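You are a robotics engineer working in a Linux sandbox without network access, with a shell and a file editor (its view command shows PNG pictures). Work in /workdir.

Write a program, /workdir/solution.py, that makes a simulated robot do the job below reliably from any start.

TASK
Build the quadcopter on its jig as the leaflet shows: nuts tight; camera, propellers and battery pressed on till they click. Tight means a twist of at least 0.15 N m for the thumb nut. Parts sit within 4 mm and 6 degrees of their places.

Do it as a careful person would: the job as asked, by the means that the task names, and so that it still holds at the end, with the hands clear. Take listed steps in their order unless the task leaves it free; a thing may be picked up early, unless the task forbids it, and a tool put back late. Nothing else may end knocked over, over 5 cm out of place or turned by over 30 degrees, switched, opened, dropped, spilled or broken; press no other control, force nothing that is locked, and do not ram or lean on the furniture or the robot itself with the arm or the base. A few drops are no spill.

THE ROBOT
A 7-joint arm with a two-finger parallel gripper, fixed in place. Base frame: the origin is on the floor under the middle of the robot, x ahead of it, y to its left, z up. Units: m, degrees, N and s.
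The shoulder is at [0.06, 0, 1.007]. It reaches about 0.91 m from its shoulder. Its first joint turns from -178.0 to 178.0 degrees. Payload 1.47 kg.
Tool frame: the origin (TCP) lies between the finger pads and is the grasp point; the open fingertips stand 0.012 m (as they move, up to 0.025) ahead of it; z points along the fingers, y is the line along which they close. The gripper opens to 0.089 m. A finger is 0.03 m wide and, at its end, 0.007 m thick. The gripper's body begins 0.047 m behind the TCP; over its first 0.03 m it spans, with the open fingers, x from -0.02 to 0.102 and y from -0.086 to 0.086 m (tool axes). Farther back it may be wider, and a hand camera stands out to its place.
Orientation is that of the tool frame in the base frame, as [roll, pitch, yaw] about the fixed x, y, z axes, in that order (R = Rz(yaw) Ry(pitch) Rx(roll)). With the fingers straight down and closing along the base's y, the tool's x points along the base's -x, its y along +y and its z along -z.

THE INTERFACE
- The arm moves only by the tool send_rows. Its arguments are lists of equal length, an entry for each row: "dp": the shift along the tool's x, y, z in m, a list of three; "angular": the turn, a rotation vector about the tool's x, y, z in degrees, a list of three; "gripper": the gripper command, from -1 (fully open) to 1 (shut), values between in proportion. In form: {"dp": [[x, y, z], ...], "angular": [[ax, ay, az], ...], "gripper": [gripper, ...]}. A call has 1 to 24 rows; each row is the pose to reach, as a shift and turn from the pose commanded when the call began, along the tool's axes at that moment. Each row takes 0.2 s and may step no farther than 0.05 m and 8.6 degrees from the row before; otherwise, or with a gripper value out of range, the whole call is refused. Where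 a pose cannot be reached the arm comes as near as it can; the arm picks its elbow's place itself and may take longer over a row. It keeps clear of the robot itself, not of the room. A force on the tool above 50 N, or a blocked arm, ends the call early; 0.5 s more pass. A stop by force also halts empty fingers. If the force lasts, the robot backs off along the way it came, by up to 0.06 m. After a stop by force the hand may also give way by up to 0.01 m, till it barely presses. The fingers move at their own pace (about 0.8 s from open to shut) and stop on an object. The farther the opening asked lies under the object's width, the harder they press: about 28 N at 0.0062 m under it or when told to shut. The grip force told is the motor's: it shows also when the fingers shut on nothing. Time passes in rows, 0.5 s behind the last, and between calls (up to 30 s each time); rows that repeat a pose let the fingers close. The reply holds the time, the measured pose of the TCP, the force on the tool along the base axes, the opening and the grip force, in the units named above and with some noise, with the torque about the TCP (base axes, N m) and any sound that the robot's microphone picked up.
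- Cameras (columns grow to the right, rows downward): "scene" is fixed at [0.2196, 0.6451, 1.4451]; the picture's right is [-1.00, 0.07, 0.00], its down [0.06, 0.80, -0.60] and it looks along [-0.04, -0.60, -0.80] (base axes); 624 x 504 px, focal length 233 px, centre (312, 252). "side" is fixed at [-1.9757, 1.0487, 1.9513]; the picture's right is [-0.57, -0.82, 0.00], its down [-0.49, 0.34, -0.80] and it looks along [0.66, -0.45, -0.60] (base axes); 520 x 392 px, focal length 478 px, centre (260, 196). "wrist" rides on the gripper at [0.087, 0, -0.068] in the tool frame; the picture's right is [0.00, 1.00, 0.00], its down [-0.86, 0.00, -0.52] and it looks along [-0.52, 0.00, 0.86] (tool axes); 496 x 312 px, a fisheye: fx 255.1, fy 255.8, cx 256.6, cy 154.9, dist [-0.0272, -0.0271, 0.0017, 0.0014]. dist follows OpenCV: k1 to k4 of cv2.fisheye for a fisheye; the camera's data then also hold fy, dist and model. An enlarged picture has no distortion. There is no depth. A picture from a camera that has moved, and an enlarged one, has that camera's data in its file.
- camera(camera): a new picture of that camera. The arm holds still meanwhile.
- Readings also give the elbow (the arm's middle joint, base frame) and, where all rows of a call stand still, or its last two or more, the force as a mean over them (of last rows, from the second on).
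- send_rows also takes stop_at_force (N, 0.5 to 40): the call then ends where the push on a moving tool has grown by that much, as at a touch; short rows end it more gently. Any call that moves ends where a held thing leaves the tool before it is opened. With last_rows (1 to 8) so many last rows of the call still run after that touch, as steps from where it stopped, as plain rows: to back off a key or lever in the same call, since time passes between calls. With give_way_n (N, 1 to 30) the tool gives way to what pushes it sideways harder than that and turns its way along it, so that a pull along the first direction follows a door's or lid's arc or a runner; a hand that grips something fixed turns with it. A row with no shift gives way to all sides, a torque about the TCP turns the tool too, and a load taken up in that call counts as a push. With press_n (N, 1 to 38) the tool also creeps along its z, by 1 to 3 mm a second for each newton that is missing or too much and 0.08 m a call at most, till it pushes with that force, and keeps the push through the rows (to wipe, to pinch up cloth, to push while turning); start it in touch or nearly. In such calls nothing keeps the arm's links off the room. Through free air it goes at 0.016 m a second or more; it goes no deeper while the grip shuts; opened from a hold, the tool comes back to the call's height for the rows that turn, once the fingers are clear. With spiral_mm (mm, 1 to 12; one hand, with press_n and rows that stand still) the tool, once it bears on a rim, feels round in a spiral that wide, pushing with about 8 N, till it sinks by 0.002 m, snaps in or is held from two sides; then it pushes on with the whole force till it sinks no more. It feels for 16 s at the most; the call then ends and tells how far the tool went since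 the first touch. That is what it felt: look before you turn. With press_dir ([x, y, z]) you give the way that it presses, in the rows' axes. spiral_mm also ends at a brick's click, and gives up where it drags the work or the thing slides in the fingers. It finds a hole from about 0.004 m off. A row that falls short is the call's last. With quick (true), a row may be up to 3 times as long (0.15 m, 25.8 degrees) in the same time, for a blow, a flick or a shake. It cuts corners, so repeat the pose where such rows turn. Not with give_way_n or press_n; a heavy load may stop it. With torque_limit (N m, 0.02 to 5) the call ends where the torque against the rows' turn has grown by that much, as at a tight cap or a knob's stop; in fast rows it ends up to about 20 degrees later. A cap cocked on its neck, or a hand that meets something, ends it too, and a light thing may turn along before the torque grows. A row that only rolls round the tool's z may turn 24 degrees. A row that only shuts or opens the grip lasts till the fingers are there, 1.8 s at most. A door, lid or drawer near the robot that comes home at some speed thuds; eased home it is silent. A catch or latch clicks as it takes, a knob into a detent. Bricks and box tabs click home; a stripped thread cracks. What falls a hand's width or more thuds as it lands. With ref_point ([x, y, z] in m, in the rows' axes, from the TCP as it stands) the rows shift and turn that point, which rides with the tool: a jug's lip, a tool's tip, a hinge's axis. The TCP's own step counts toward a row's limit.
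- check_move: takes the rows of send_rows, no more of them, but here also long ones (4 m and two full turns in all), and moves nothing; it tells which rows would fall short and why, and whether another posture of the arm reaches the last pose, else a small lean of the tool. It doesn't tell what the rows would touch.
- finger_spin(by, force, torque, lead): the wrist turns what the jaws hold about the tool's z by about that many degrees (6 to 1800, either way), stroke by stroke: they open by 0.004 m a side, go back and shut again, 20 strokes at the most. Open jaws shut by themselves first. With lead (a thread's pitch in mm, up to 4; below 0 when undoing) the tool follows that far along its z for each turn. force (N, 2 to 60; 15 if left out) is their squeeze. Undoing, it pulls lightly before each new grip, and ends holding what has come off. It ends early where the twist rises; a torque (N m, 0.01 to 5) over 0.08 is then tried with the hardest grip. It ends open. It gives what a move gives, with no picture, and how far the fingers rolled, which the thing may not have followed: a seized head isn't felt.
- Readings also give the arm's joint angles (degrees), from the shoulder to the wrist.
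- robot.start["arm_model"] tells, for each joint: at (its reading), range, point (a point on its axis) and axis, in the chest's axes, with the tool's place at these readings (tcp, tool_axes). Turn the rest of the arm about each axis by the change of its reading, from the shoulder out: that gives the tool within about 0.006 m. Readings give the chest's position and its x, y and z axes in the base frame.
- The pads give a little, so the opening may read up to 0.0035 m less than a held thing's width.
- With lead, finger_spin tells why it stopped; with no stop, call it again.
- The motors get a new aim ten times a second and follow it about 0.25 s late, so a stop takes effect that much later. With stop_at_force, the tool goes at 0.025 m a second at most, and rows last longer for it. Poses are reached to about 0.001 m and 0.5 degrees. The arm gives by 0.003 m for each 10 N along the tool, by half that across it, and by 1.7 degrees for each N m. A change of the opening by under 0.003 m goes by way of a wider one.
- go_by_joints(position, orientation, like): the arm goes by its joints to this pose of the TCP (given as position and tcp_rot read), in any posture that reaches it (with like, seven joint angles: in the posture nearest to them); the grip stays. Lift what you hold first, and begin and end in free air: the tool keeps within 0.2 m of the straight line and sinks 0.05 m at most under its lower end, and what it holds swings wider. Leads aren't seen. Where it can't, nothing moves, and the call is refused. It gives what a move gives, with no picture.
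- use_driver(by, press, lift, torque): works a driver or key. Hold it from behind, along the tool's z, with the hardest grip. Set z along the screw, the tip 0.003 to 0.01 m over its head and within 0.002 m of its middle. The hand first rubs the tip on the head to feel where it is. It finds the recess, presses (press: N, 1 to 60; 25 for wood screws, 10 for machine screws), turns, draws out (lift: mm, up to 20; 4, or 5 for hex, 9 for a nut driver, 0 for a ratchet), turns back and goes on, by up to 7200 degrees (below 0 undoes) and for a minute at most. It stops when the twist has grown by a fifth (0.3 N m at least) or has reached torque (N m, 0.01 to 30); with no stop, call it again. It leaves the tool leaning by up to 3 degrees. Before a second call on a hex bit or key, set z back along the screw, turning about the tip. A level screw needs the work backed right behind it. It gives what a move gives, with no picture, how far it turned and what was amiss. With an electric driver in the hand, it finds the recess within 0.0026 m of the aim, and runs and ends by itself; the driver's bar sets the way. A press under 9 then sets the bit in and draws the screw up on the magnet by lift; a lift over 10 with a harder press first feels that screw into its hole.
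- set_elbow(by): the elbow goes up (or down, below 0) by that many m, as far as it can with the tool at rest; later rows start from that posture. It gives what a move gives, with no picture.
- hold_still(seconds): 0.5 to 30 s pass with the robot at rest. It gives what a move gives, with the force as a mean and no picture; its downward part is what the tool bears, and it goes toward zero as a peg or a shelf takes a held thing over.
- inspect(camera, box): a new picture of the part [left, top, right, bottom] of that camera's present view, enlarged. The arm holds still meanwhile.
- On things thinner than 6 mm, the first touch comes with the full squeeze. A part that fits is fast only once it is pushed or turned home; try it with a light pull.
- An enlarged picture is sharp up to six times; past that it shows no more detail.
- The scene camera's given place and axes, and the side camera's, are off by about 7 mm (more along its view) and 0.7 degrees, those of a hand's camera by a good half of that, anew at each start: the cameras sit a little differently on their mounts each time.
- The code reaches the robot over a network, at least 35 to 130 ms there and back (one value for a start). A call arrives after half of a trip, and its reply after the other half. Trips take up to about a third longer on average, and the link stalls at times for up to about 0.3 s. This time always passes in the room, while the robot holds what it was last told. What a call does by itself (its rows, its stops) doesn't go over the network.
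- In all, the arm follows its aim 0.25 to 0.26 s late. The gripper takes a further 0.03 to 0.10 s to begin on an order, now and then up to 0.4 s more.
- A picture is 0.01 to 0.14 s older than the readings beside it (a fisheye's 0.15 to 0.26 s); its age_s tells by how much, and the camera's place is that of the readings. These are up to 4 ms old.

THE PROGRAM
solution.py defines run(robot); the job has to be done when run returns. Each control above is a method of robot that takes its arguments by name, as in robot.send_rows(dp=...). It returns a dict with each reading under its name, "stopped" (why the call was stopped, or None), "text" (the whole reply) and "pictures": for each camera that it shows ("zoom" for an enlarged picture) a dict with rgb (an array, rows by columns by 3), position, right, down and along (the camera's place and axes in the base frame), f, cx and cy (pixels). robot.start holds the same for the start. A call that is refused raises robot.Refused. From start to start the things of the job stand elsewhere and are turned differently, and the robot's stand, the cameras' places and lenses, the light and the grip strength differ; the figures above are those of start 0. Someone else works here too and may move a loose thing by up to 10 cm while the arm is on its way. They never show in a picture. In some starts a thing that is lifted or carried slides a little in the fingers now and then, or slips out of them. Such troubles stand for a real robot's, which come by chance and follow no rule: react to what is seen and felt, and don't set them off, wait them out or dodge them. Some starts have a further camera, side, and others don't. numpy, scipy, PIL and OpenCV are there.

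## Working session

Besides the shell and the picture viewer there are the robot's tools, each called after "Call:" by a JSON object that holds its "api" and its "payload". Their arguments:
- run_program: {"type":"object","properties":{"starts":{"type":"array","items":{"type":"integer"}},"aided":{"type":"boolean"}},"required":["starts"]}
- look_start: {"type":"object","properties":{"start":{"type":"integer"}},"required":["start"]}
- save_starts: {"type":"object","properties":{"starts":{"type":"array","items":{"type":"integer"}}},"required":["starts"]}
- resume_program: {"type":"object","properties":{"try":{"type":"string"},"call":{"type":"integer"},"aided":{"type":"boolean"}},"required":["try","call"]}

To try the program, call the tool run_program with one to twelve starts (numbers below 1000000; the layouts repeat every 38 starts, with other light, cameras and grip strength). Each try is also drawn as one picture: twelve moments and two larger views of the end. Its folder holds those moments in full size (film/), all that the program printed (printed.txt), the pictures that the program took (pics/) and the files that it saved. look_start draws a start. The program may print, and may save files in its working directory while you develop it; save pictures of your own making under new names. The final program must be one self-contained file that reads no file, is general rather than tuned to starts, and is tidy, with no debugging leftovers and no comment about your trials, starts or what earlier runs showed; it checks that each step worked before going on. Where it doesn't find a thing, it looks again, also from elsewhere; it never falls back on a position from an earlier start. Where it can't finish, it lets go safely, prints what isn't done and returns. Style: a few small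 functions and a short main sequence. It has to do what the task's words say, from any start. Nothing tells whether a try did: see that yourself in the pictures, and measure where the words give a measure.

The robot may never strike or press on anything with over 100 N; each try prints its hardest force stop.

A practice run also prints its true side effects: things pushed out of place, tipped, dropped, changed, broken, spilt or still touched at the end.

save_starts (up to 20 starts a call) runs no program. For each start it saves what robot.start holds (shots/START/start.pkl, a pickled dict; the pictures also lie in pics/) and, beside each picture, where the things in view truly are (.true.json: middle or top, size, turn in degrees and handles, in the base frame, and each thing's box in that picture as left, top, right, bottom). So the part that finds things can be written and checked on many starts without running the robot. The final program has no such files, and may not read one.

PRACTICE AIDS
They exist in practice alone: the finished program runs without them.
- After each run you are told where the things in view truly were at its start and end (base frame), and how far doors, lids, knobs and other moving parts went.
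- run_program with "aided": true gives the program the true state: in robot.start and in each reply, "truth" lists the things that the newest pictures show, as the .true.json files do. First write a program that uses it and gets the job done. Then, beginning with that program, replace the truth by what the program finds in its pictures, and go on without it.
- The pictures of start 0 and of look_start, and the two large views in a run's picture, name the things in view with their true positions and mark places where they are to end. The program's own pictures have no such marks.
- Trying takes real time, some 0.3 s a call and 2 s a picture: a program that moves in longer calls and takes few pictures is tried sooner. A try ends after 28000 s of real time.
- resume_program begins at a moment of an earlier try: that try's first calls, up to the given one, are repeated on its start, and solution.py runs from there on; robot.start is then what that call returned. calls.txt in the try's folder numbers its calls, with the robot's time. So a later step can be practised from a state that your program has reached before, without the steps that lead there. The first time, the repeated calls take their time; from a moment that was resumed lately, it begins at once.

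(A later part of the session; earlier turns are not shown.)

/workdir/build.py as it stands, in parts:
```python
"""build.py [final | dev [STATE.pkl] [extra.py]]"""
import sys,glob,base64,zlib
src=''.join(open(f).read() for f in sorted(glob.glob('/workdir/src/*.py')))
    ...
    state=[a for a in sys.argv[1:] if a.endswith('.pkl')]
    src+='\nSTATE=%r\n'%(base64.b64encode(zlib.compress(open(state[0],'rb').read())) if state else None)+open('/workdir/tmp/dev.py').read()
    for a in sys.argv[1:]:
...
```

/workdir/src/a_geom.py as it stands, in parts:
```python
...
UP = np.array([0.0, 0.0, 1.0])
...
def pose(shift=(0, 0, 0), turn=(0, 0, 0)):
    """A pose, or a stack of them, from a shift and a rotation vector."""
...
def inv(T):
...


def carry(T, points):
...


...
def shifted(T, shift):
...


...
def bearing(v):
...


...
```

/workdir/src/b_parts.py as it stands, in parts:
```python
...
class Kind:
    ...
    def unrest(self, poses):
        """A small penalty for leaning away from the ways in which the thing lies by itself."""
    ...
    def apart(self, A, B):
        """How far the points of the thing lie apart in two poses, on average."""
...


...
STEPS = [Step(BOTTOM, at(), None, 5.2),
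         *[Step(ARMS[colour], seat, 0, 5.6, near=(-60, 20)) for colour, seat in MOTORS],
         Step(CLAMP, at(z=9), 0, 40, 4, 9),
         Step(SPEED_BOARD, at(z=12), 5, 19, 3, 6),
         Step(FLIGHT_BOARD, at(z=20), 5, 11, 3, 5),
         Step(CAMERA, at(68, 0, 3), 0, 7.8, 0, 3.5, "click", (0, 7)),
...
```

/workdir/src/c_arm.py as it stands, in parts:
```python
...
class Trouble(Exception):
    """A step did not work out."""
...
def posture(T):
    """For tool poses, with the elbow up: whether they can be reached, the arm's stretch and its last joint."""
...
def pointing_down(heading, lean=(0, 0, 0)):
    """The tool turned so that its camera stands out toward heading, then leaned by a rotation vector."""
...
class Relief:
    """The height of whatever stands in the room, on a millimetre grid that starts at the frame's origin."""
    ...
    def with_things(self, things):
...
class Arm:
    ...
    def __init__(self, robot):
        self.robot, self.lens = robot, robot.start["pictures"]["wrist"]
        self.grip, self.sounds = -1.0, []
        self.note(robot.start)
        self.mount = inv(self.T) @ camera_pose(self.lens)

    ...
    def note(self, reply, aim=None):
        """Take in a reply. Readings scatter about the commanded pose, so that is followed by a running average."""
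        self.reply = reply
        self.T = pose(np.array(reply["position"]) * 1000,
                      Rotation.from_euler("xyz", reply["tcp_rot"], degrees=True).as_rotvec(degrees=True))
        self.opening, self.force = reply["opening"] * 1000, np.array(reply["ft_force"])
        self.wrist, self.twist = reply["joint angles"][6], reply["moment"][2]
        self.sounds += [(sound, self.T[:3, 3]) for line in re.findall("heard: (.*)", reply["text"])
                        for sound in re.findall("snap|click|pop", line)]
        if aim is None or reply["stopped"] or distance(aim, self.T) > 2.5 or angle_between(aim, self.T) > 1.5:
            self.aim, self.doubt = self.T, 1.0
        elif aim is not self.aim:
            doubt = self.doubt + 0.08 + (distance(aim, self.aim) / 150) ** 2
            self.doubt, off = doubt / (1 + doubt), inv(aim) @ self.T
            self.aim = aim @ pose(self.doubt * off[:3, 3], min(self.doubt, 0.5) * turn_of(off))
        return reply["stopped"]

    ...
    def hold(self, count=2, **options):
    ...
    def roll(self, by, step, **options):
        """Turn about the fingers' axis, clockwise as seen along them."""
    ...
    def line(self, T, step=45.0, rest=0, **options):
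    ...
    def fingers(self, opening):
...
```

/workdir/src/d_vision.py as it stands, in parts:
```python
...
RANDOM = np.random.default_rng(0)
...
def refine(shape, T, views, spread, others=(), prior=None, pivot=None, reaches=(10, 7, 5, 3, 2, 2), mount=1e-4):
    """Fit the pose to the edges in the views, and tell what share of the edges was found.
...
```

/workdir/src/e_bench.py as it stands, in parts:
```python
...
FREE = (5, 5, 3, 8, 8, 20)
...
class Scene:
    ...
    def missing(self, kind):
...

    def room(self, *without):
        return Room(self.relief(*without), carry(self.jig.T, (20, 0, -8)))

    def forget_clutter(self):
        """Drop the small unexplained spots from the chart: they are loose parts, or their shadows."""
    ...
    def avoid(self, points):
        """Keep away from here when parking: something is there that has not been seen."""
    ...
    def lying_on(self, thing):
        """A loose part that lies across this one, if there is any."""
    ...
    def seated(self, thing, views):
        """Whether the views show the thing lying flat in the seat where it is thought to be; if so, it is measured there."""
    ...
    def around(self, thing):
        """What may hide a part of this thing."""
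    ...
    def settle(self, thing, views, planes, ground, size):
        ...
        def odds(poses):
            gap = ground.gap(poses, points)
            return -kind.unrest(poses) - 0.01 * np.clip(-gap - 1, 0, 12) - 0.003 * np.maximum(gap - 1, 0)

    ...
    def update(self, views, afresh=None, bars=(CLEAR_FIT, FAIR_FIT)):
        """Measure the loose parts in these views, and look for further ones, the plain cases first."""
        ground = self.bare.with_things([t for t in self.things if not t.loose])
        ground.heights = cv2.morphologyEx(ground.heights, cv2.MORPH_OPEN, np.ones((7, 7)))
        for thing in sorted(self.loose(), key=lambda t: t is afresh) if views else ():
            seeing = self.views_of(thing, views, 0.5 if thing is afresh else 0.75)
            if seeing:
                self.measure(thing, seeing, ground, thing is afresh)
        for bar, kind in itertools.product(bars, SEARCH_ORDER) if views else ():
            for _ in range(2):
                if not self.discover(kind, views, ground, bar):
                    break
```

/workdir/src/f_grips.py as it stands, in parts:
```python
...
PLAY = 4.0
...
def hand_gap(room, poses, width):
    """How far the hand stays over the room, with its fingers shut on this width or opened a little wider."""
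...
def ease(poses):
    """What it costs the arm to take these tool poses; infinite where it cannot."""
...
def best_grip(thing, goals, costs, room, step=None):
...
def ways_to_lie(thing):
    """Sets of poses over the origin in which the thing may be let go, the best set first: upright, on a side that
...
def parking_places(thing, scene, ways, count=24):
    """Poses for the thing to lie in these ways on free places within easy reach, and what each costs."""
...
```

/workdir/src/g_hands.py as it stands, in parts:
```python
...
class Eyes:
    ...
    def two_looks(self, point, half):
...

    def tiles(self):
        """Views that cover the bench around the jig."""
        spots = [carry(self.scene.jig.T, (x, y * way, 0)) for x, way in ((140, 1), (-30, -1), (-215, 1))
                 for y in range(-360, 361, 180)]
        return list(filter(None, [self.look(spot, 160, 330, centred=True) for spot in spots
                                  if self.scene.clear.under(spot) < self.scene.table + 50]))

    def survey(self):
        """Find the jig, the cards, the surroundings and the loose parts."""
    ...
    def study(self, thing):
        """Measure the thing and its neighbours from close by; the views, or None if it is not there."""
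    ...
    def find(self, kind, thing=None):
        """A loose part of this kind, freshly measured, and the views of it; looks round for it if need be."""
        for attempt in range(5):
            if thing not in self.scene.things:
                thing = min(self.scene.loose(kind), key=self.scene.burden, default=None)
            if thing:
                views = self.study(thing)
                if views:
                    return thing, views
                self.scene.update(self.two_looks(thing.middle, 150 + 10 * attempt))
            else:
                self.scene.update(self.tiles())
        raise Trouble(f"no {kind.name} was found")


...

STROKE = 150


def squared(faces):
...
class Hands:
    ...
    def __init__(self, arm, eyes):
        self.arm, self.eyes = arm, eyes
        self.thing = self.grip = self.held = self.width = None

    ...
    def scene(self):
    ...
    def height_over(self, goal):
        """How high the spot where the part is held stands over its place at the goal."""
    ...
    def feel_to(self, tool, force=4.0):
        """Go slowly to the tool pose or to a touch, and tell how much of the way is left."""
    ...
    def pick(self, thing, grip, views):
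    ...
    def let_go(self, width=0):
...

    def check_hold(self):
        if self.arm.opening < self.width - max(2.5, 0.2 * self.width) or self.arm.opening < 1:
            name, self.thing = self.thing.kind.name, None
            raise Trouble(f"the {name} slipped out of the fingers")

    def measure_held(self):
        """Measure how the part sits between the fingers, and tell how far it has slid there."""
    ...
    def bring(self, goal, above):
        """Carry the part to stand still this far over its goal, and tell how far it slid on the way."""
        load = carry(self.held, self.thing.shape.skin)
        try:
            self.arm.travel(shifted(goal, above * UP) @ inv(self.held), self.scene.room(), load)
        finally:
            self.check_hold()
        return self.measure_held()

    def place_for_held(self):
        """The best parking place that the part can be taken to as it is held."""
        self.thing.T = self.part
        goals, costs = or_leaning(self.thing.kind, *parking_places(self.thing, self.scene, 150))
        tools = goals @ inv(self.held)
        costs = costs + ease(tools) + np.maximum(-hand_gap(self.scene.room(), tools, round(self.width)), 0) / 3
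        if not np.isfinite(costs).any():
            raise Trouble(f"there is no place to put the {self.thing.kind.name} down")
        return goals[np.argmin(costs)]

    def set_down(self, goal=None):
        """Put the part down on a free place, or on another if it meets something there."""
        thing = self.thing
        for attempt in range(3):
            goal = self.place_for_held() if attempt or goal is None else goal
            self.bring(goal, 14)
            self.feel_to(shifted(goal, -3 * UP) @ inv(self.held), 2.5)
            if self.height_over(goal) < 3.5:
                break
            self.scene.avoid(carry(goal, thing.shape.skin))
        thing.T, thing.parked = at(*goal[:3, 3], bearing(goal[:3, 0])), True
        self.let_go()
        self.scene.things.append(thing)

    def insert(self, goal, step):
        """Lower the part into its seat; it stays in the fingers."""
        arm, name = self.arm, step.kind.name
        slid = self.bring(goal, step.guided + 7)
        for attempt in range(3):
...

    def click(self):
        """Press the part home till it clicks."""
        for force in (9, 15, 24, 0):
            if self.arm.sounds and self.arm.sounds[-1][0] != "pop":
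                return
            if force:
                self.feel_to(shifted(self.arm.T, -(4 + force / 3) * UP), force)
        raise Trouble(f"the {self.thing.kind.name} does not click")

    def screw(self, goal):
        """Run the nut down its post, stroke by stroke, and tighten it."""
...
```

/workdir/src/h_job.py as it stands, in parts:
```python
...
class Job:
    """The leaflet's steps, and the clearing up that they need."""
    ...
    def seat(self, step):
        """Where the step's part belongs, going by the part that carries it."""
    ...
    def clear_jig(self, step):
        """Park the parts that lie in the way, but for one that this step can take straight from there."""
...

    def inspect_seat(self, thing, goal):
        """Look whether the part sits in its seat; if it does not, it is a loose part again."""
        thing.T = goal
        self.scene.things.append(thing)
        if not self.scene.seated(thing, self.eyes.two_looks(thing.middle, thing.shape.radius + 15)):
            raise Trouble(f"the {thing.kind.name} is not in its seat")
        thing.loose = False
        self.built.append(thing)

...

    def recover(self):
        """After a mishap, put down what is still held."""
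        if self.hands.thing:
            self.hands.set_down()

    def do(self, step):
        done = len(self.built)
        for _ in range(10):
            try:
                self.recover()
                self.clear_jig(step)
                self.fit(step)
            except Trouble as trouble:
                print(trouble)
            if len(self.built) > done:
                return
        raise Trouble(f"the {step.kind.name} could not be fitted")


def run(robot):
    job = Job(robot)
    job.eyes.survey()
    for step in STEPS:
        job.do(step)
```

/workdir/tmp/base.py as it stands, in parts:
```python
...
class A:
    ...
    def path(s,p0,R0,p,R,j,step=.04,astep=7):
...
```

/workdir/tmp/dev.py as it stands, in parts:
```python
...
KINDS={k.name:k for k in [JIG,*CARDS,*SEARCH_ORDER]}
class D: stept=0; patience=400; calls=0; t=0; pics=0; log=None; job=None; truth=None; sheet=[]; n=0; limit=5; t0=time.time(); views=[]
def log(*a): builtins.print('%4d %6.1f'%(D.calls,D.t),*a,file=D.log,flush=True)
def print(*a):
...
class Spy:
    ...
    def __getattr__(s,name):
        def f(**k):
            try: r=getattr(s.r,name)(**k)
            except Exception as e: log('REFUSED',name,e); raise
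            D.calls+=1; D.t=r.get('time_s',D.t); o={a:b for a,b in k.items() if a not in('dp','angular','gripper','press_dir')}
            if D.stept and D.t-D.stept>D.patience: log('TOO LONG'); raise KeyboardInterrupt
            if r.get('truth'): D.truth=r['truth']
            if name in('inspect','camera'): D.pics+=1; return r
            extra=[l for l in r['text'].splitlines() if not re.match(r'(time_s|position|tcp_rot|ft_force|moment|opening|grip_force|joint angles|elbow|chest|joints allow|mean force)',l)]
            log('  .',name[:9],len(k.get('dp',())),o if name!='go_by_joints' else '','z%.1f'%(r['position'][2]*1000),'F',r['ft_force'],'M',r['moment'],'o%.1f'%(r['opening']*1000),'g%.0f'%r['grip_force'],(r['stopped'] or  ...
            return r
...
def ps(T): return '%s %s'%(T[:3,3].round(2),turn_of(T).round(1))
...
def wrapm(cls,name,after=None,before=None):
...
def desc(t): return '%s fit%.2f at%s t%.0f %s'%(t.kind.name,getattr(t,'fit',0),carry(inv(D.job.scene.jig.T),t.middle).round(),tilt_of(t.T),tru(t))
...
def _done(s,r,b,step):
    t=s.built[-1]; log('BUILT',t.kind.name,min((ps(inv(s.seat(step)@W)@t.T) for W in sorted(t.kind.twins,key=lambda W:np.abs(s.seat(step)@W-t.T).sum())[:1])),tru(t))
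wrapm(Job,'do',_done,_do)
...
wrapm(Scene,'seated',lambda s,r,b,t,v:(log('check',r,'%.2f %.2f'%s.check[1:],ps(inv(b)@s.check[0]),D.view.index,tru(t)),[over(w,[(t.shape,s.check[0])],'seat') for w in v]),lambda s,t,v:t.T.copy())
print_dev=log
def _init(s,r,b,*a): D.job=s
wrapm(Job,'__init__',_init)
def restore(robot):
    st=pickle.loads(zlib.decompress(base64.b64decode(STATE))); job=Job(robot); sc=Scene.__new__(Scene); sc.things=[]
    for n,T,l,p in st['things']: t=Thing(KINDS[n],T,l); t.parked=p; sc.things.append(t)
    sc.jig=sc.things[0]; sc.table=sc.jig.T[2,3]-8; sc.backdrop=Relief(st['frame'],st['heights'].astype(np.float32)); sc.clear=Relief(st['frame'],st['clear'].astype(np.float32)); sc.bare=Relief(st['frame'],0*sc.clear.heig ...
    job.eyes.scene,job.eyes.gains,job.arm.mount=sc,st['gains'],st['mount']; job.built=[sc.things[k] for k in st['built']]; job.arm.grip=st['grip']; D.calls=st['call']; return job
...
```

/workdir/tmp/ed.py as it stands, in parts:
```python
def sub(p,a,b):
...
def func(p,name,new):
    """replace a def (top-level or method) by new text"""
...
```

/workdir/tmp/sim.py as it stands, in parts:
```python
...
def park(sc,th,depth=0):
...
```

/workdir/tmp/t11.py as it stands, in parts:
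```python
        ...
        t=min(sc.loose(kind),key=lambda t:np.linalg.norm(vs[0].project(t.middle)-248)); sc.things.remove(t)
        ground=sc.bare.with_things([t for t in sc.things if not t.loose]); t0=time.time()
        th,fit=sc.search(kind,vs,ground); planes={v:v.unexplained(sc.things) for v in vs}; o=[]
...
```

```bash
cd /workdir; python - <<'E'
import sys; sys.path.insert(0,'tmp')
from ed import *
func('g_hands','place_for_held','''
    def place_for_held(self):
        """The best parking place that the part can be taken to as it is held."""
        self.thing.T, room = self.part, self.scene.room()
        for ways in ways_to_lie(self.thing):
            goals, costs = parking_places(self.thing, self.scene, ways, 150)
            tools = goals @ inv(self.held)
            gaps = hand_gap(room, tools, round(self.width))
            costs = costs + ease(tools) + np.where(gaps > -5, np.maximum(-gaps, 0) / 3, np.inf)
            if np.isfinite(costs).any():
                return goals[np.argmin(costs)]
        raise Trouble(f"there is no place to put the {self.thing.kind.name} down")
''')
func('g_hands','set_down','''
    def set_down(self, goal=None):
        """Put the part down on a free place, or on another if it meets something there."""
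        thing = self.thing
        for attempt in range(3):
            goal = self.place_for_held() if attempt or goal is None else goal
            if self.bring(goal, 14) > 2.5:
                goal = self.place_for_held()
                self.bring(goal, 14)
            tool = goal @ inv(self.held)
            self.feel_to(shifted(tool, -3 * UP), 2.5)
            if self.height_over(goal) < 3.5 - min(hand_gap(self.scene.room(), tool, round(self.width)), 0):
                break
            self.scene.avoid(carry(goal, thing.shape.skin))
        thing.T, thing.parked = goal, True
        self.let_go()
        self.scene.things.append(thing)
''')
func('g_hands','check_hold','''
    def check_hold(self):
        if self.thing and self.arm.opening < max(self.width - max(2.5, 0.2 * self.width), 1):
            self.dropped, self.thing = self.thing, None
            raise Trouble(f"the {self.dropped.kind.name} slipped out of the fingers")
''')
sub('g_hands','self.thing = self.grip = self.held = self.width = None','self.thing = self.grip = self.held = self.width = self.dropped = None')
func('g_hands','click','''
    def click(self):
        """Press the part home till it clicks, and ease off."""
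        for force in 9, 14, 20:
            if not self.arm.clicked:
                self.feel_to(shifted(self.arm.T, -(4 + force / 3) * UP), force)
                self.arm.line(shifted(self.arm.T, -0.3 * UP), rest=1)
        if not self.arm.clicked:
            raise Trouble(f"the {self.thing.kind.name} does not click")
''')
func('g_hands','screw','''
    def wound_back(self, goal):
        """The goal of a round part, turned so that the wrist has a whole stroke ahead of it there."""
        goals = goal @ pose(turn=np.outer(range(0, 360, 10), UP))
        return goals[np.argmin(np.abs(posture(goals @ inv(self.held))[2] + STROKE))]

    def regrip(self, goal, wrist, squeeze):
        """Let go of the nut, turn the wrist to this angle, and take the nut again at the same height."""
        arm, spot = self.arm, [*goal[:2, 3], max(self.arm.T[2, 3], (goal @ inv(self.held))[2, 3])]
        arm.fingers(self.width + 2 * PLAY + 2)
        arm.line(shifted(pointing_down(bearing(arm.T[:3, 0])), spot))
        arm.roll(wrist - arm.wrist, 23)
        arm.line(shifted(pointing_down(bearing(arm.T[:3, 0])), spot), rest=1)
        arm.fingers(self.grip.faces.width - squeeze)

    def tighten(self):
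        """Turn on in small steps, and tell whether the nut has got tight."""
        for _ in range(25):
            self.arm.roll(3, 3.1)
            print_dev('twist', self.arm.twist, self.arm.wrist)
            if self.arm.twist > TIGHT:
                self.arm.hold()
                print_dev('twist again', self.arm.twist, self.arm.wrist)
                if self.arm.twist > TIGHT - 0.02:
                    return True
        return False

    def screw(self, goal):
        """Run the nut down its post, stroke by stroke, and tighten it; if that fails, take it off again."""
        arm = self.arm
        for stroke in range(14):
            if stroke:
                self.regrip(goal, -STROKE, 3.5)
                arm.line(shifted(arm.aim, -UP))
            z = arm.T[2, 3]
            stopped = arm.roll(STROKE - arm.wrist, 23, torque_limit=0.1)
            print_dev('height %.1f sank %.2f' % (self.height_over(goal), z - arm.T[2, 3]), (arm.T - goal)[:2, 3], arm.wrist)
            if stopped:
                self.regrip(goal, min(arm.wrist, 60), 20)
                if self.tighten():
                    if self.height_over(goal) < 3:
                        return
                    break
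        for _ in range(stroke + 1):
            self.regrip(goal, STROKE, 20)
            arm.roll(-STROKE - arm.wrist, 23)
        raise Trouble("the nut does not get tight")
''')
sub('g_hands','STROKE = 150\n','STROKE = 150\nTIGHT = 0.24\n')
sub('g_hands','''        self.check_hold()
        return self.measure_held()''' if 0 else '''    def tiles(self):
        """Views that cover the bench around the jig."""
        spots = [carry(self.scene.jig.T, (x, y * way, 0)) for x, way in ((140, 1), (-30, -1), (-215, 1))
                 for y in range(-360, 361, 180)]''','''    def tiles(self, scatter=0):
        """Views that cover the bench around the jig."""
        spots = [carry(self.scene.jig.T, RANDOM.normal((x, y * way, 0), (scatter, scatter, 0)))
                 for x, way in ((140, 1), (-30, -1), (-215, 1)) for y in range(-360, 361, 180)]''')
sub('g_hands','''                self.scene.update(self.tiles())
        raise Trouble(f"no {kind.name} was found")
''','''                self.scene.update(self.tiles(35))
        raise Trouble(f"no {kind.name} was found")

    def trace(self, thing):
        """Look for a dropped part along the way from the hand back to where it was picked up."""
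        here = self.arm.T[:3, 3]
        for x, y, _ in np.linspace(here, thing.middle, int(np.linalg.norm(here - thing.middle) / 140) + 2):
            if self.scene.missing(thing.kind):
                self.scene.update(self.two_looks(np.array([x, y, self.scene.table + 10]), 125))
''')
sub('c_arm','''        self.sounds += [(sound, self.T[:3, 3]) for line in re.findall("heard: (.*)", reply["text"])
                        for sound in re.findall("snap|click|pop", line)]
''','''        for sound in re.findall("snap|click|pop", " ".join(re.findall("heard: (.*)", reply["text"]))):
            self.clicked = sound != "pop"
''')
sub('c_arm','self.grip, self.sounds = -1.0, []','self.grip, self.clicked = -1.0, False')
sub('e_bench','''            return -kind.unrest(poses) - 0.01 * np.clip(-gap - 1, 0, 12) - 0.003 * np.maximum(gap - 1, 0)''',
'''            sunk, afloat = np.clip(-gap - 1, 0, 6), np.maximum(gap - 1, 0)
            return -kind.unrest(poses) - (0.035 if len(views) > 1 else 0.012) * sunk - 0.003 * afloat''')
sub('e_bench','''        ground = self.bare.with_things([t for t in self.things if not t.loose])
        ground.heights = cv2.morphologyEx(ground.heights, cv2.MORPH_OPEN, np.ones((7, 7)))
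''','''        ground = self.ground()
''')
sub('e_bench','''    def room(self, *without):''','''    def ground(self):
        """What a loose part can lie on, without the pins and a little short of the edges."""
        ground = self.bare.with_things([t for t in self.things if not t.loose])
        return Relief(ground.frame, cv2.erode(ground.heights, np.ones((7, 7))))

    def room(self, *without):''')
func('h_job','inspect_seat','''
    def check_seat(self, thing, goal):
        """Whether the part is seen to sit in its seat, at a first look or at a second and more searching one."""
        if self.scene.seated(thing, self.eyes.two_looks(thing.middle, thing.shape.radius + 15)):
            return True
        return self.eyes.study(thing) and thing.kind.apart(thing.T, goal) < 2 and abs(thing.T - goal)[2, 3] < 1.5
''')
func('h_job','fit','''
    def put_in(self, thing, goal, step):
        """Put the part that is held into its seat, make it fast if the step asks for that, and check the result."""
        self.arm.clicked = False
        if step.fix == "screw":
            goal = self.hands.wound_back(goal)
        self.hands.insert(goal, step)
        if step.fix == "screw":
            self.hands.screw(goal)
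        if step.fix == "click":
            self.hands.click()
        self.hands.let_go()
        thing.T = goal
        self.scene.things.append(thing)
        if not (step.fix == "screw" or (self.arm.clicked if step.fix else self.check_seat(thing, goal))):
            raise Trouble(f"the {thing.kind.name} is not in its seat")
        thing.loose = False
        self.built.append(thing)

    def fit(self, step):
        """Try to bring the step's part to its seat; it may only get as far as a better place to take it from."""
        thing, views = self.eyes.find(step.kind)
        goals = self.seat(step) @ step.kind.twins
        grip = best_grip(thing, goals, np.zeros(len(goals)), self.scene.room(thing), step)
        thing.tries += 1
        if self.scene.lying_on(thing) or not grip or (grip.merit < 0.2 and not thing.parked):
            self.park(thing, views)
            thing.tries -= 1
        else:
            self.hands.pick(thing, grip, views)
            self.put_in(thing, grip.goal, step)
''')
func('h_job','recover','''
    def recover(self):
        """After a mishap, put down what is still held, and look for what was dropped."""
        if self.hands.thing:
            self.hands.set_down()
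        if self.hands.dropped:
            thing, self.hands.dropped = self.hands.dropped, None
            self.eyes.trace(thing)
''')
func('h_job','do','''
    def do(self, step):
        done = len(self.built)
        for _ in range(14):
            try:
                if not self.scene:
                    self.eyes.survey()
                self.recover()
                self.clear_jig(step)
                self.fit(step)
            except (Trouble, self.arm.robot.Refused) as trouble:
                print(trouble)
            if len(self.built) > done:
                return True
        return False

    def withdraw(self):
        """Lower whatever is still held till it touches, let go, and take the hand clear."""
        if self.hands.thing:
            self.hands.feel_to(shifted(self.arm.T, -150 * UP), 3)
            self.hands.let_go()
        self.arm.line(shifted(self.arm.T, 90 * UP), rest=2)
''')
func('h_job','run','''
def run(robot):
    job = Job(robot)
    for step in STEPS:
        if not job.do(step):
            print("not fitted:", ", ".join(step.kind.name for step in STEPS[len(job.built):]))
            break
    job.withdraw()
''')
E
grep -n "def survey" -A 14 src/g_hands.py; sed -i 's/ground=sc.bare.with_things(\[t for t in sc.things if not t.loose\])/ground=sc.ground()/' tmp/t11.py; cd tmp; python t11.py
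```

```text
103:    def survey(self):
104-        """Find the jig, the cards, the surroundings and the loose parts."""
105-        jig, wide = self.overview()
106-        self.scene = Scene(jig, [wide])
107-        views, jig = self.calibrate(wide)[:1], self.scene.jig.T
108-        wides = [wide, *filter(None, [self.look(carry(jig, (60, 230 * side, 0)), 480, 430, centred=True) for side in SIGNS])]
109-        self.scene = Scene(jig, wides)
110-        views += self.tiles()
111-        self.scene = Scene(jig, wides + views)
112-        self.scene.update(views)
113-        self.scene.chart(wides + views)
114-        self.scene.forget_clutter()
115-
116-    def study(self, thing):
117-        """Measure the thing and its neighbours from close by; the views, or None if it is not there."""
0 32 thumb nut 1.03 t2 ['0.79/t178'] 0.6s
0 84 camera 0.99 t2 ['0.59/t103', '0.88/t178', '0.72/t109'] 1.2s
0 88 camera 0.87 t3 ['0.60/t102', '0.77/t179', '0.71/t85'] 1.1s
0 112 thumb nut 1.02 t4 ['0.75/t173'] 0.6s
0 118 thumb nut 1.04 t3 ['0.77/t171'] 0.6s
0 134 thumb nut 1.00 t180 ['0.94/t3'] 0.5s
2 35 thumb nut 1.04 t1 ['0.82/t173'] 0.6s
2 95 camera 0.99 t1 ['0.79/t94', '0.91/t176', '0.80/t86'] 1.2s
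2 119 thumb nut 1.05 t3 ['0.81/t178'] 0.6s
2 123 thumb nut 1.04 t3 ['0.81/t178'] 0.6s
2 129 thumb nut 1.04 t1 ['0.79/t174'] 0.6s
3 36 camera 0.93 t0 ['0.66/t104', '0.85/t180', '0.74/t99'] 1.2s
```

```bash
cd /workdir; awk '/STEP 8 /,/STEP 9 /' runs/015_start2/out.txt | tail -22 | cut -c1-210; awk '/STEP 14 /,/STEP 15 /' runs/015_start2/out.txt | tail -24 | cut -c1-210
```

```text
 348  617.5   . send_rows 3 {} z792.5 F [0.1, -0.7, 0.2] M [0.0, -0.01, -0.02] o18.8 g29  
 349  621.0   . send_rows 14 {} z808.6 F [1.4, -0.1, 0.3] M [0.02, -0.01, -0.02] o18.8 g28  
 350  621.0 held 98 0.39  | 0.39 d[-0.  -0.1 -0. ] r[-0.1 -0.3  0. ] | 0.35 d[ 1.6 -0.  -1.4] r[ 0.5 -0.1  0.3] 
 351  622.2   . send_rows 2 {} z808.8 F [-0.2, -1.0, 0.8] M [-0.03, -0.02, -0.01] o18.8 g28  
 352  623.0   . send_rows 1 {} z807.5 F [-0.8, 0.3, -0.7] M [0.02, 0.01, 0.0] o18.8 g27  
 353  623.7   . send_rows 1 {} z805.1 F [-0.4, -0.3, 0.1] M [0.01, 0.01, -0.01] o18.8 g28  
 354  624.5   . send_rows 1 {} z804.0 F [0.2, -0.7, 0.5] M [0.04, -0.01, -0.02] o18.8 g28  
 355  626.9   . send_rows 8 {'stop_at_force': 4.0} z795.5 F [0.7, 0.6, 0.8] M [-0.06, -0.04, 0.0] o18.8 g28 stopped in row 8: the force on the tool changed by as much as was asked; the commanded pose now lies o
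 355  626.9    left 2.6
 355  626.9 inserted [-0.38  0.19  1.07] [ 0.2 -0.1  0.2]
 356  628.6   . send_rows 6 {'press_n': 15, 'press_dir': [-0.0034906514152238857, -0.0017453177327602818, 0.9999923845803571]} z795.3 F [-6.1, -3.1, 13.3] M [-0.1, 0.07, -0.05] o18.8 g28  
 357  630.4   . send_rows 6 {'press_n': 25, 'press_dir': [-0.003490651415223819, -0.003490630148980476, 0.9999878153526974]} z795.1 F [-9.2, -4.8, 24.4] M [-0.14, 0.2, -0.02] o18.8 g28  
 358  632.2   . send_rows 6 {'press_n': 35, 'press_dir': [-0.0034906514152238666, -0.0017453177327603278, 0.9999923845803574]} z793.7 F [-13.1, -9.4, 36.7] M [-0.22, 0.28, -0.03] o18.8 g28  
 358  632.2 !! the camera did not click
 359  634.3   . send_rows 2 {} z794.5 F [-0.2, 0.4, -0.1] M [-0.01, 0.0, -0.02] o26.5 g0  heard: pop
 360  635.4   . send_rows 3 {} z792.3 F [0.0, 0.4, -0.1] M [0.02, 0.02, -0.03] o26.5 g0  
 361  636.4   . send_rows 2 {} z810.1 F [0.2, 0.2, 0.2] M [0.0, 0.0, -0.04] o26.5 g0  
 362  638.4   . send_rows 7 {} z860.6 F [0.1, 0.4, -0.5] M [0.03, 0.0, -0.02] o88.8 g0  
 364  641.7   . send_rows 13 {} z877.2 F [0.0, 0.4, -0.4] M [-0.01, -0.01, 0.02] o88.8 g0  
 365  641.7 check 0.68 [-0.96  0.73  0.89] [ 0.7 -0.1  0. ] 100
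 365  641.7 BUILT camera [-0.59  0.13  0.  ] [-0.   0.   0.4] 
 365  641.7 ==== STEP 9 sleeve real 802 cpu 63 mem 399
  File "solution.py", line 1792, in run
    try: resumed(restore(robot)) if STATE else _run(robot)
                                               ~~~~^^^^^^^
  File "solution.py", line 1695, in run
    job.do(step)
    ~~~~~~^^^^^^
  File "solution.py", line 1732, in g
    b=before(s,*a,**k) if before else None; r=f(s,*a,**k)
                                              ~^^^^^^^^^^
  File "solution.py", line 1683, in do
    self.fit(step)
    ~~~~~~~~^^^^^^
  File "solution.py", line 1666, in fit
    self.hands.click()
    ~~~~~~~~~~~~~~~~^^
  File "solution.py", line 1581, in click
    print(f"the {self.thing.kind.name} did not click")
    ~~~~~^^^^^^^^^^^^^^^^^^^^^^^^^^^^^^^^^^^^^^^^^^^^^
  File "solution.py", line 1706, in print
    if D.n>D.limit: raise KeyboardInterrupt
                    ^^^^^^^^^^^^^^^^^^^^^^^
KeyboardInterrupt

 545 1243.2 END real 2201 cpu 75
```

```bash
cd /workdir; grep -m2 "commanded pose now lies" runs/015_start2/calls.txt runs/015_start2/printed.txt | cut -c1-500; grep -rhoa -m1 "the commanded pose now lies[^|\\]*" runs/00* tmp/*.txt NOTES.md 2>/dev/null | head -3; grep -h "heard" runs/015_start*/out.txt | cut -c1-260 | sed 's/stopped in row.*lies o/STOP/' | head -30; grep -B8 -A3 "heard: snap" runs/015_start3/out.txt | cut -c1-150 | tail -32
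```

```text
the commanded pose now lies on the row's line, as far along as the tool got
the commanded pose now lies on the row's line, as far along as the tool got
the commanded pose now lies on the row's line, as far along as the tool got joints allow a turn about the tool's z of: [100.0, -290.0] 
 339  589.8   . send_rows 8 {'stop_at_force': 4.0} z798.1 F [0.6, 0.6, -0.4] M [-0.06, -0.04, -0.02] o19.0 g28 STOPn the row's line, as far along as the tool got 
 355  626.9   . send_rows 8 {'stop_at_force': 4.0} z795.5 F [0.7, 0.6, 0.8] M [-0.06, -0.04, 0.0] o18.8 g28 STOPn the row's line, as far along as the tool got hea
 359  634.3   . send_rows 2 {} z794.5 F [-0.2, 0.4, -0.1] M [-0.01, 0.0, -0.02] o26.5 g0  heard: pop
 409  710.8   . send_rows 19 {'stop_at_force': 4.0} z807.2 F [-0.2, 1.6, 1.1] M [-0.03, 0.03, 0.02] o11.1 g28  heard: snap
 542 1237.9   . send_rows 9 {'stop_at_force': 4.0} z808.7 F [-0.1, -0.9, -0.6] M [0.02, 0.04, -0.02] o13.0 g28 STOPn the row's line, as far along as the tool got 
```

```bash
cd /workdir; python - <<'E'
import sys; sys.path.insert(0,'tmp')
from ed import *
func('g_hands','click','''
    def click(self):
        """Press the part home till it clicks."""
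        for force in 9, 14, 20:
            if not self.arm.clicked:
                self.feel_to(shifted(self.arm.T, -(4 + force / 3) * UP), force)
        if not self.arm.clicked:
            raise Trouble(f"the {self.thing.kind.name} does not click")
''')
sub('g_hands','''                self.regrip(goal, -STROKE, 3.5)
                arm.line(shifted(arm.aim, -UP))
''','''                self.regrip(goal, -STROKE, 3.5)
            arm.line(shifted(arm.aim, -1.2 * UP), rest=1)
''')
sub('g_hands','''        self.scene.forget_clutter()
''','''        self.scene.forget_clutter()
        return True
''')
func('h_job','do','''
    def keep_trying(self, action, count):
        """Repeat the action till it tells that it has worked, this many times at the most."""
        for _ in range(count):
            try:
                if action():
                    return True
            except (Trouble, self.arm.robot.Refused) as trouble:
                print(trouble)
        return False

    def do(self, step):
        def attempt():
            self.recover()
            self.clear_jig(step)
            return self.fit(step)

        return self.keep_trying(attempt, 14)
''')
sub('h_job','''            self.park(thing, views)
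            thing.tries -= 1
        else:
            self.hands.pick(thing, grip, views)
            self.put_in(thing, grip.goal, step)
''','''            self.park(thing, views)
            thing.tries -= 1
            return False
        self.hands.pick(thing, grip, views)
        self.put_in(thing, grip.goal, step)
        return True
''')
sub('h_job','"""Try to bring the step\'s part to its seat; it may only get as far as a better place to take it from."""','"""Bring the step\'s part to its seat, or only to a better place to take it from; tell whether it is fitted."""')
func('h_job','run','''
def run(robot):
    job = Job(robot)
    going = job.keep_trying(job.eyes.survey, 3)
    for step in STEPS:
        going = going and job.do(step)
        if not going:
            print(f"not fitted: {step.kind.name}")
    job.keep_trying(job.withdraw, 2)
''')
sub('h_job','''        self.arm.line(shifted(self.arm.T, 90 * UP), rest=2)
''','''        self.arm.line(shifted(self.arm.T, 90 * UP), rest=2)
        return True
''')
d='/workdir/tmp/dev.py'
sub(d,"    t=s.built[-1]; log('BUILT'","    if not r: return\n    t=s.built[-1]; log('BUILT'")
sub(d,"D.t-D.stept>D.patience","D.t-D.stept>D.patience")
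sub(d,"patience=400","patience=600")
sub(d,"limit=5","limit=12")
sub(d,"(r['stopped'] or '')[:70],","'STOP '+r['stopped'].replace('the force on the tool changed by as much as was asked','touch').replace(\"; the commanded pose now lies on the row's line, as far along as the tool got\",'').replace('stopped in ','')[:110] if r['stopped'] else '',")
sub(d,"print_dev=log\n","""print_dev=log
def _fixed(s,r,b,thing,goal,step):
    if step.fix:
        vs=s.eyes.two_looks(thing.middle,thing.shape.radius+15); T=thing.T; s.scene.seated(thing,vs); log('free fit',ps(inv(T)@refine(thing.shape,T,vs,FREE,s.scene.around(thing))[0])); thing.T=T
wrapm(Job,'put_in',_fixed)
wrapm(Hands,'set_down',lambda s,r,b,*a:log('parked',desc(s.scene.things[-1])))
""")
E
python build.py; cat src/h_job.py | sed -n 48,140p
```

```text
1941 lines
                thing.tries -= 1

    def check_seat(self, thing, goal):
        """Whether the part is seen to sit in its seat, at a first look or at a second and more searching one."""
        if self.scene.seated(thing, self.eyes.two_looks(thing.middle, thing.shape.radius + 15)):
            return True
        return self.eyes.study(thing) and thing.kind.apart(thing.T, goal) < 2 and abs(thing.T - goal)[2, 3] < 1.5

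    def put_in(self, thing, goal, step):
        """Put the part that is held into its seat, make it fast if the step asks for that, and check the result."""
        self.arm.clicked = False
        if step.fix == "screw":
            goal = self.hands.wound_back(goal)
        self.hands.insert(goal, step)
        if step.fix == "screw":
            self.hands.screw(goal)
        if step.fix == "click":
            self.hands.click()
        self.hands.let_go()
        thing.T = goal
        self.scene.things.append(thing)
        if not (step.fix == "screw" or (self.arm.clicked if step.fix else self.check_seat(thing, goal))):
            raise Trouble(f"the {thing.kind.name} is not in its seat")
        thing.loose = False
        self.built.append(thing)

    def fit(self, step):
        """Bring the step's part to its seat, or only to a better place to take it from; tell whether it is fitted."""
        thing, views = self.eyes.find(step.kind)
        goals = self.seat(step) @ step.kind.twins
        grip = best_grip(thing, goals, np.zeros(len(goals)), self.scene.room(thing), step)
        thing.tries += 1
        if self.scene.lying_on(thing) or not grip or (grip.merit < 0.2 and not thing.parked):
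            self.park(thing, views)
            thing.tries -= 1
            return False
        self.hands.pick(thing, grip, views)
        self.put_in(thing, grip.goal, step)
        return True

    def recover(self):
        """After a mishap, put down what is still held, and look for what was dropped."""
        if self.hands.thing:
            self.hands.set_down()
        if self.hands.dropped:
            thing, self.hands.dropped = self.hands.dropped, None
            self.eyes.trace(thing)

    def keep_trying(self, action, count):
        """Repeat the action till it tells that it has worked, this many times at the most."""
        for _ in range(count):
            try:
                if action():
                    return True
            except (Trouble, self.arm.robot.Refused) as trouble:
                print(trouble)
        return False

    def do(self, step):
        def attempt():
            self.recover()
            self.clear_jig(step)
            return self.fit(step)

        return self.keep_trying(attempt, 14)

    def withdraw(self):
        """Lower whatever is still held till it touches, let go, and take the hand clear."""
        if self.hands.thing:
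            self.hands.feel_to(shifted(self.arm.T, -150 * UP), 3)
            self.hands.let_go()
        self.arm.line(shifted(self.arm.T, 90 * UP), rest=2)
        return True


def run(robot):
    job = Job(robot)
    going = job.keep_trying(job.eyes.survey, 3)
    for step in STEPS:
        going = going and job.do(step)
        if not going:
            print(f"not fitted: {step.kind.name}")
    job.keep_trying(job.withdraw, 2)
```

```bash
cd /workdir; python - <<'E'
import sys; sys.path.insert(0,'tmp')
from ed import *
func('g_hands','regrip','''
    def regrip(self, goal, wrist, squeeze):
        """Let go of the nut, turn the wrist to this angle, and take the nut again, just over the height where it ends."""
        arm, spot = self.arm, [*goal[:2, 3], (goal @ inv(self.held))[2, 3] + 1]
        arm.fingers(self.width + 2 * PLAY + 2)
        arm.roll(wrist - arm.wrist, 23)
        arm.line(shifted(pointing_down(bearing(arm.T[:3, 0])), spot), step=3, rest=1)
        arm.fingers(self.grip.faces.width - squeeze)
''')
sub('g_hands','if self.height_over(goal) < 3:','if stroke > 3:')
E
python build.py
```

```text
1940 lines
```

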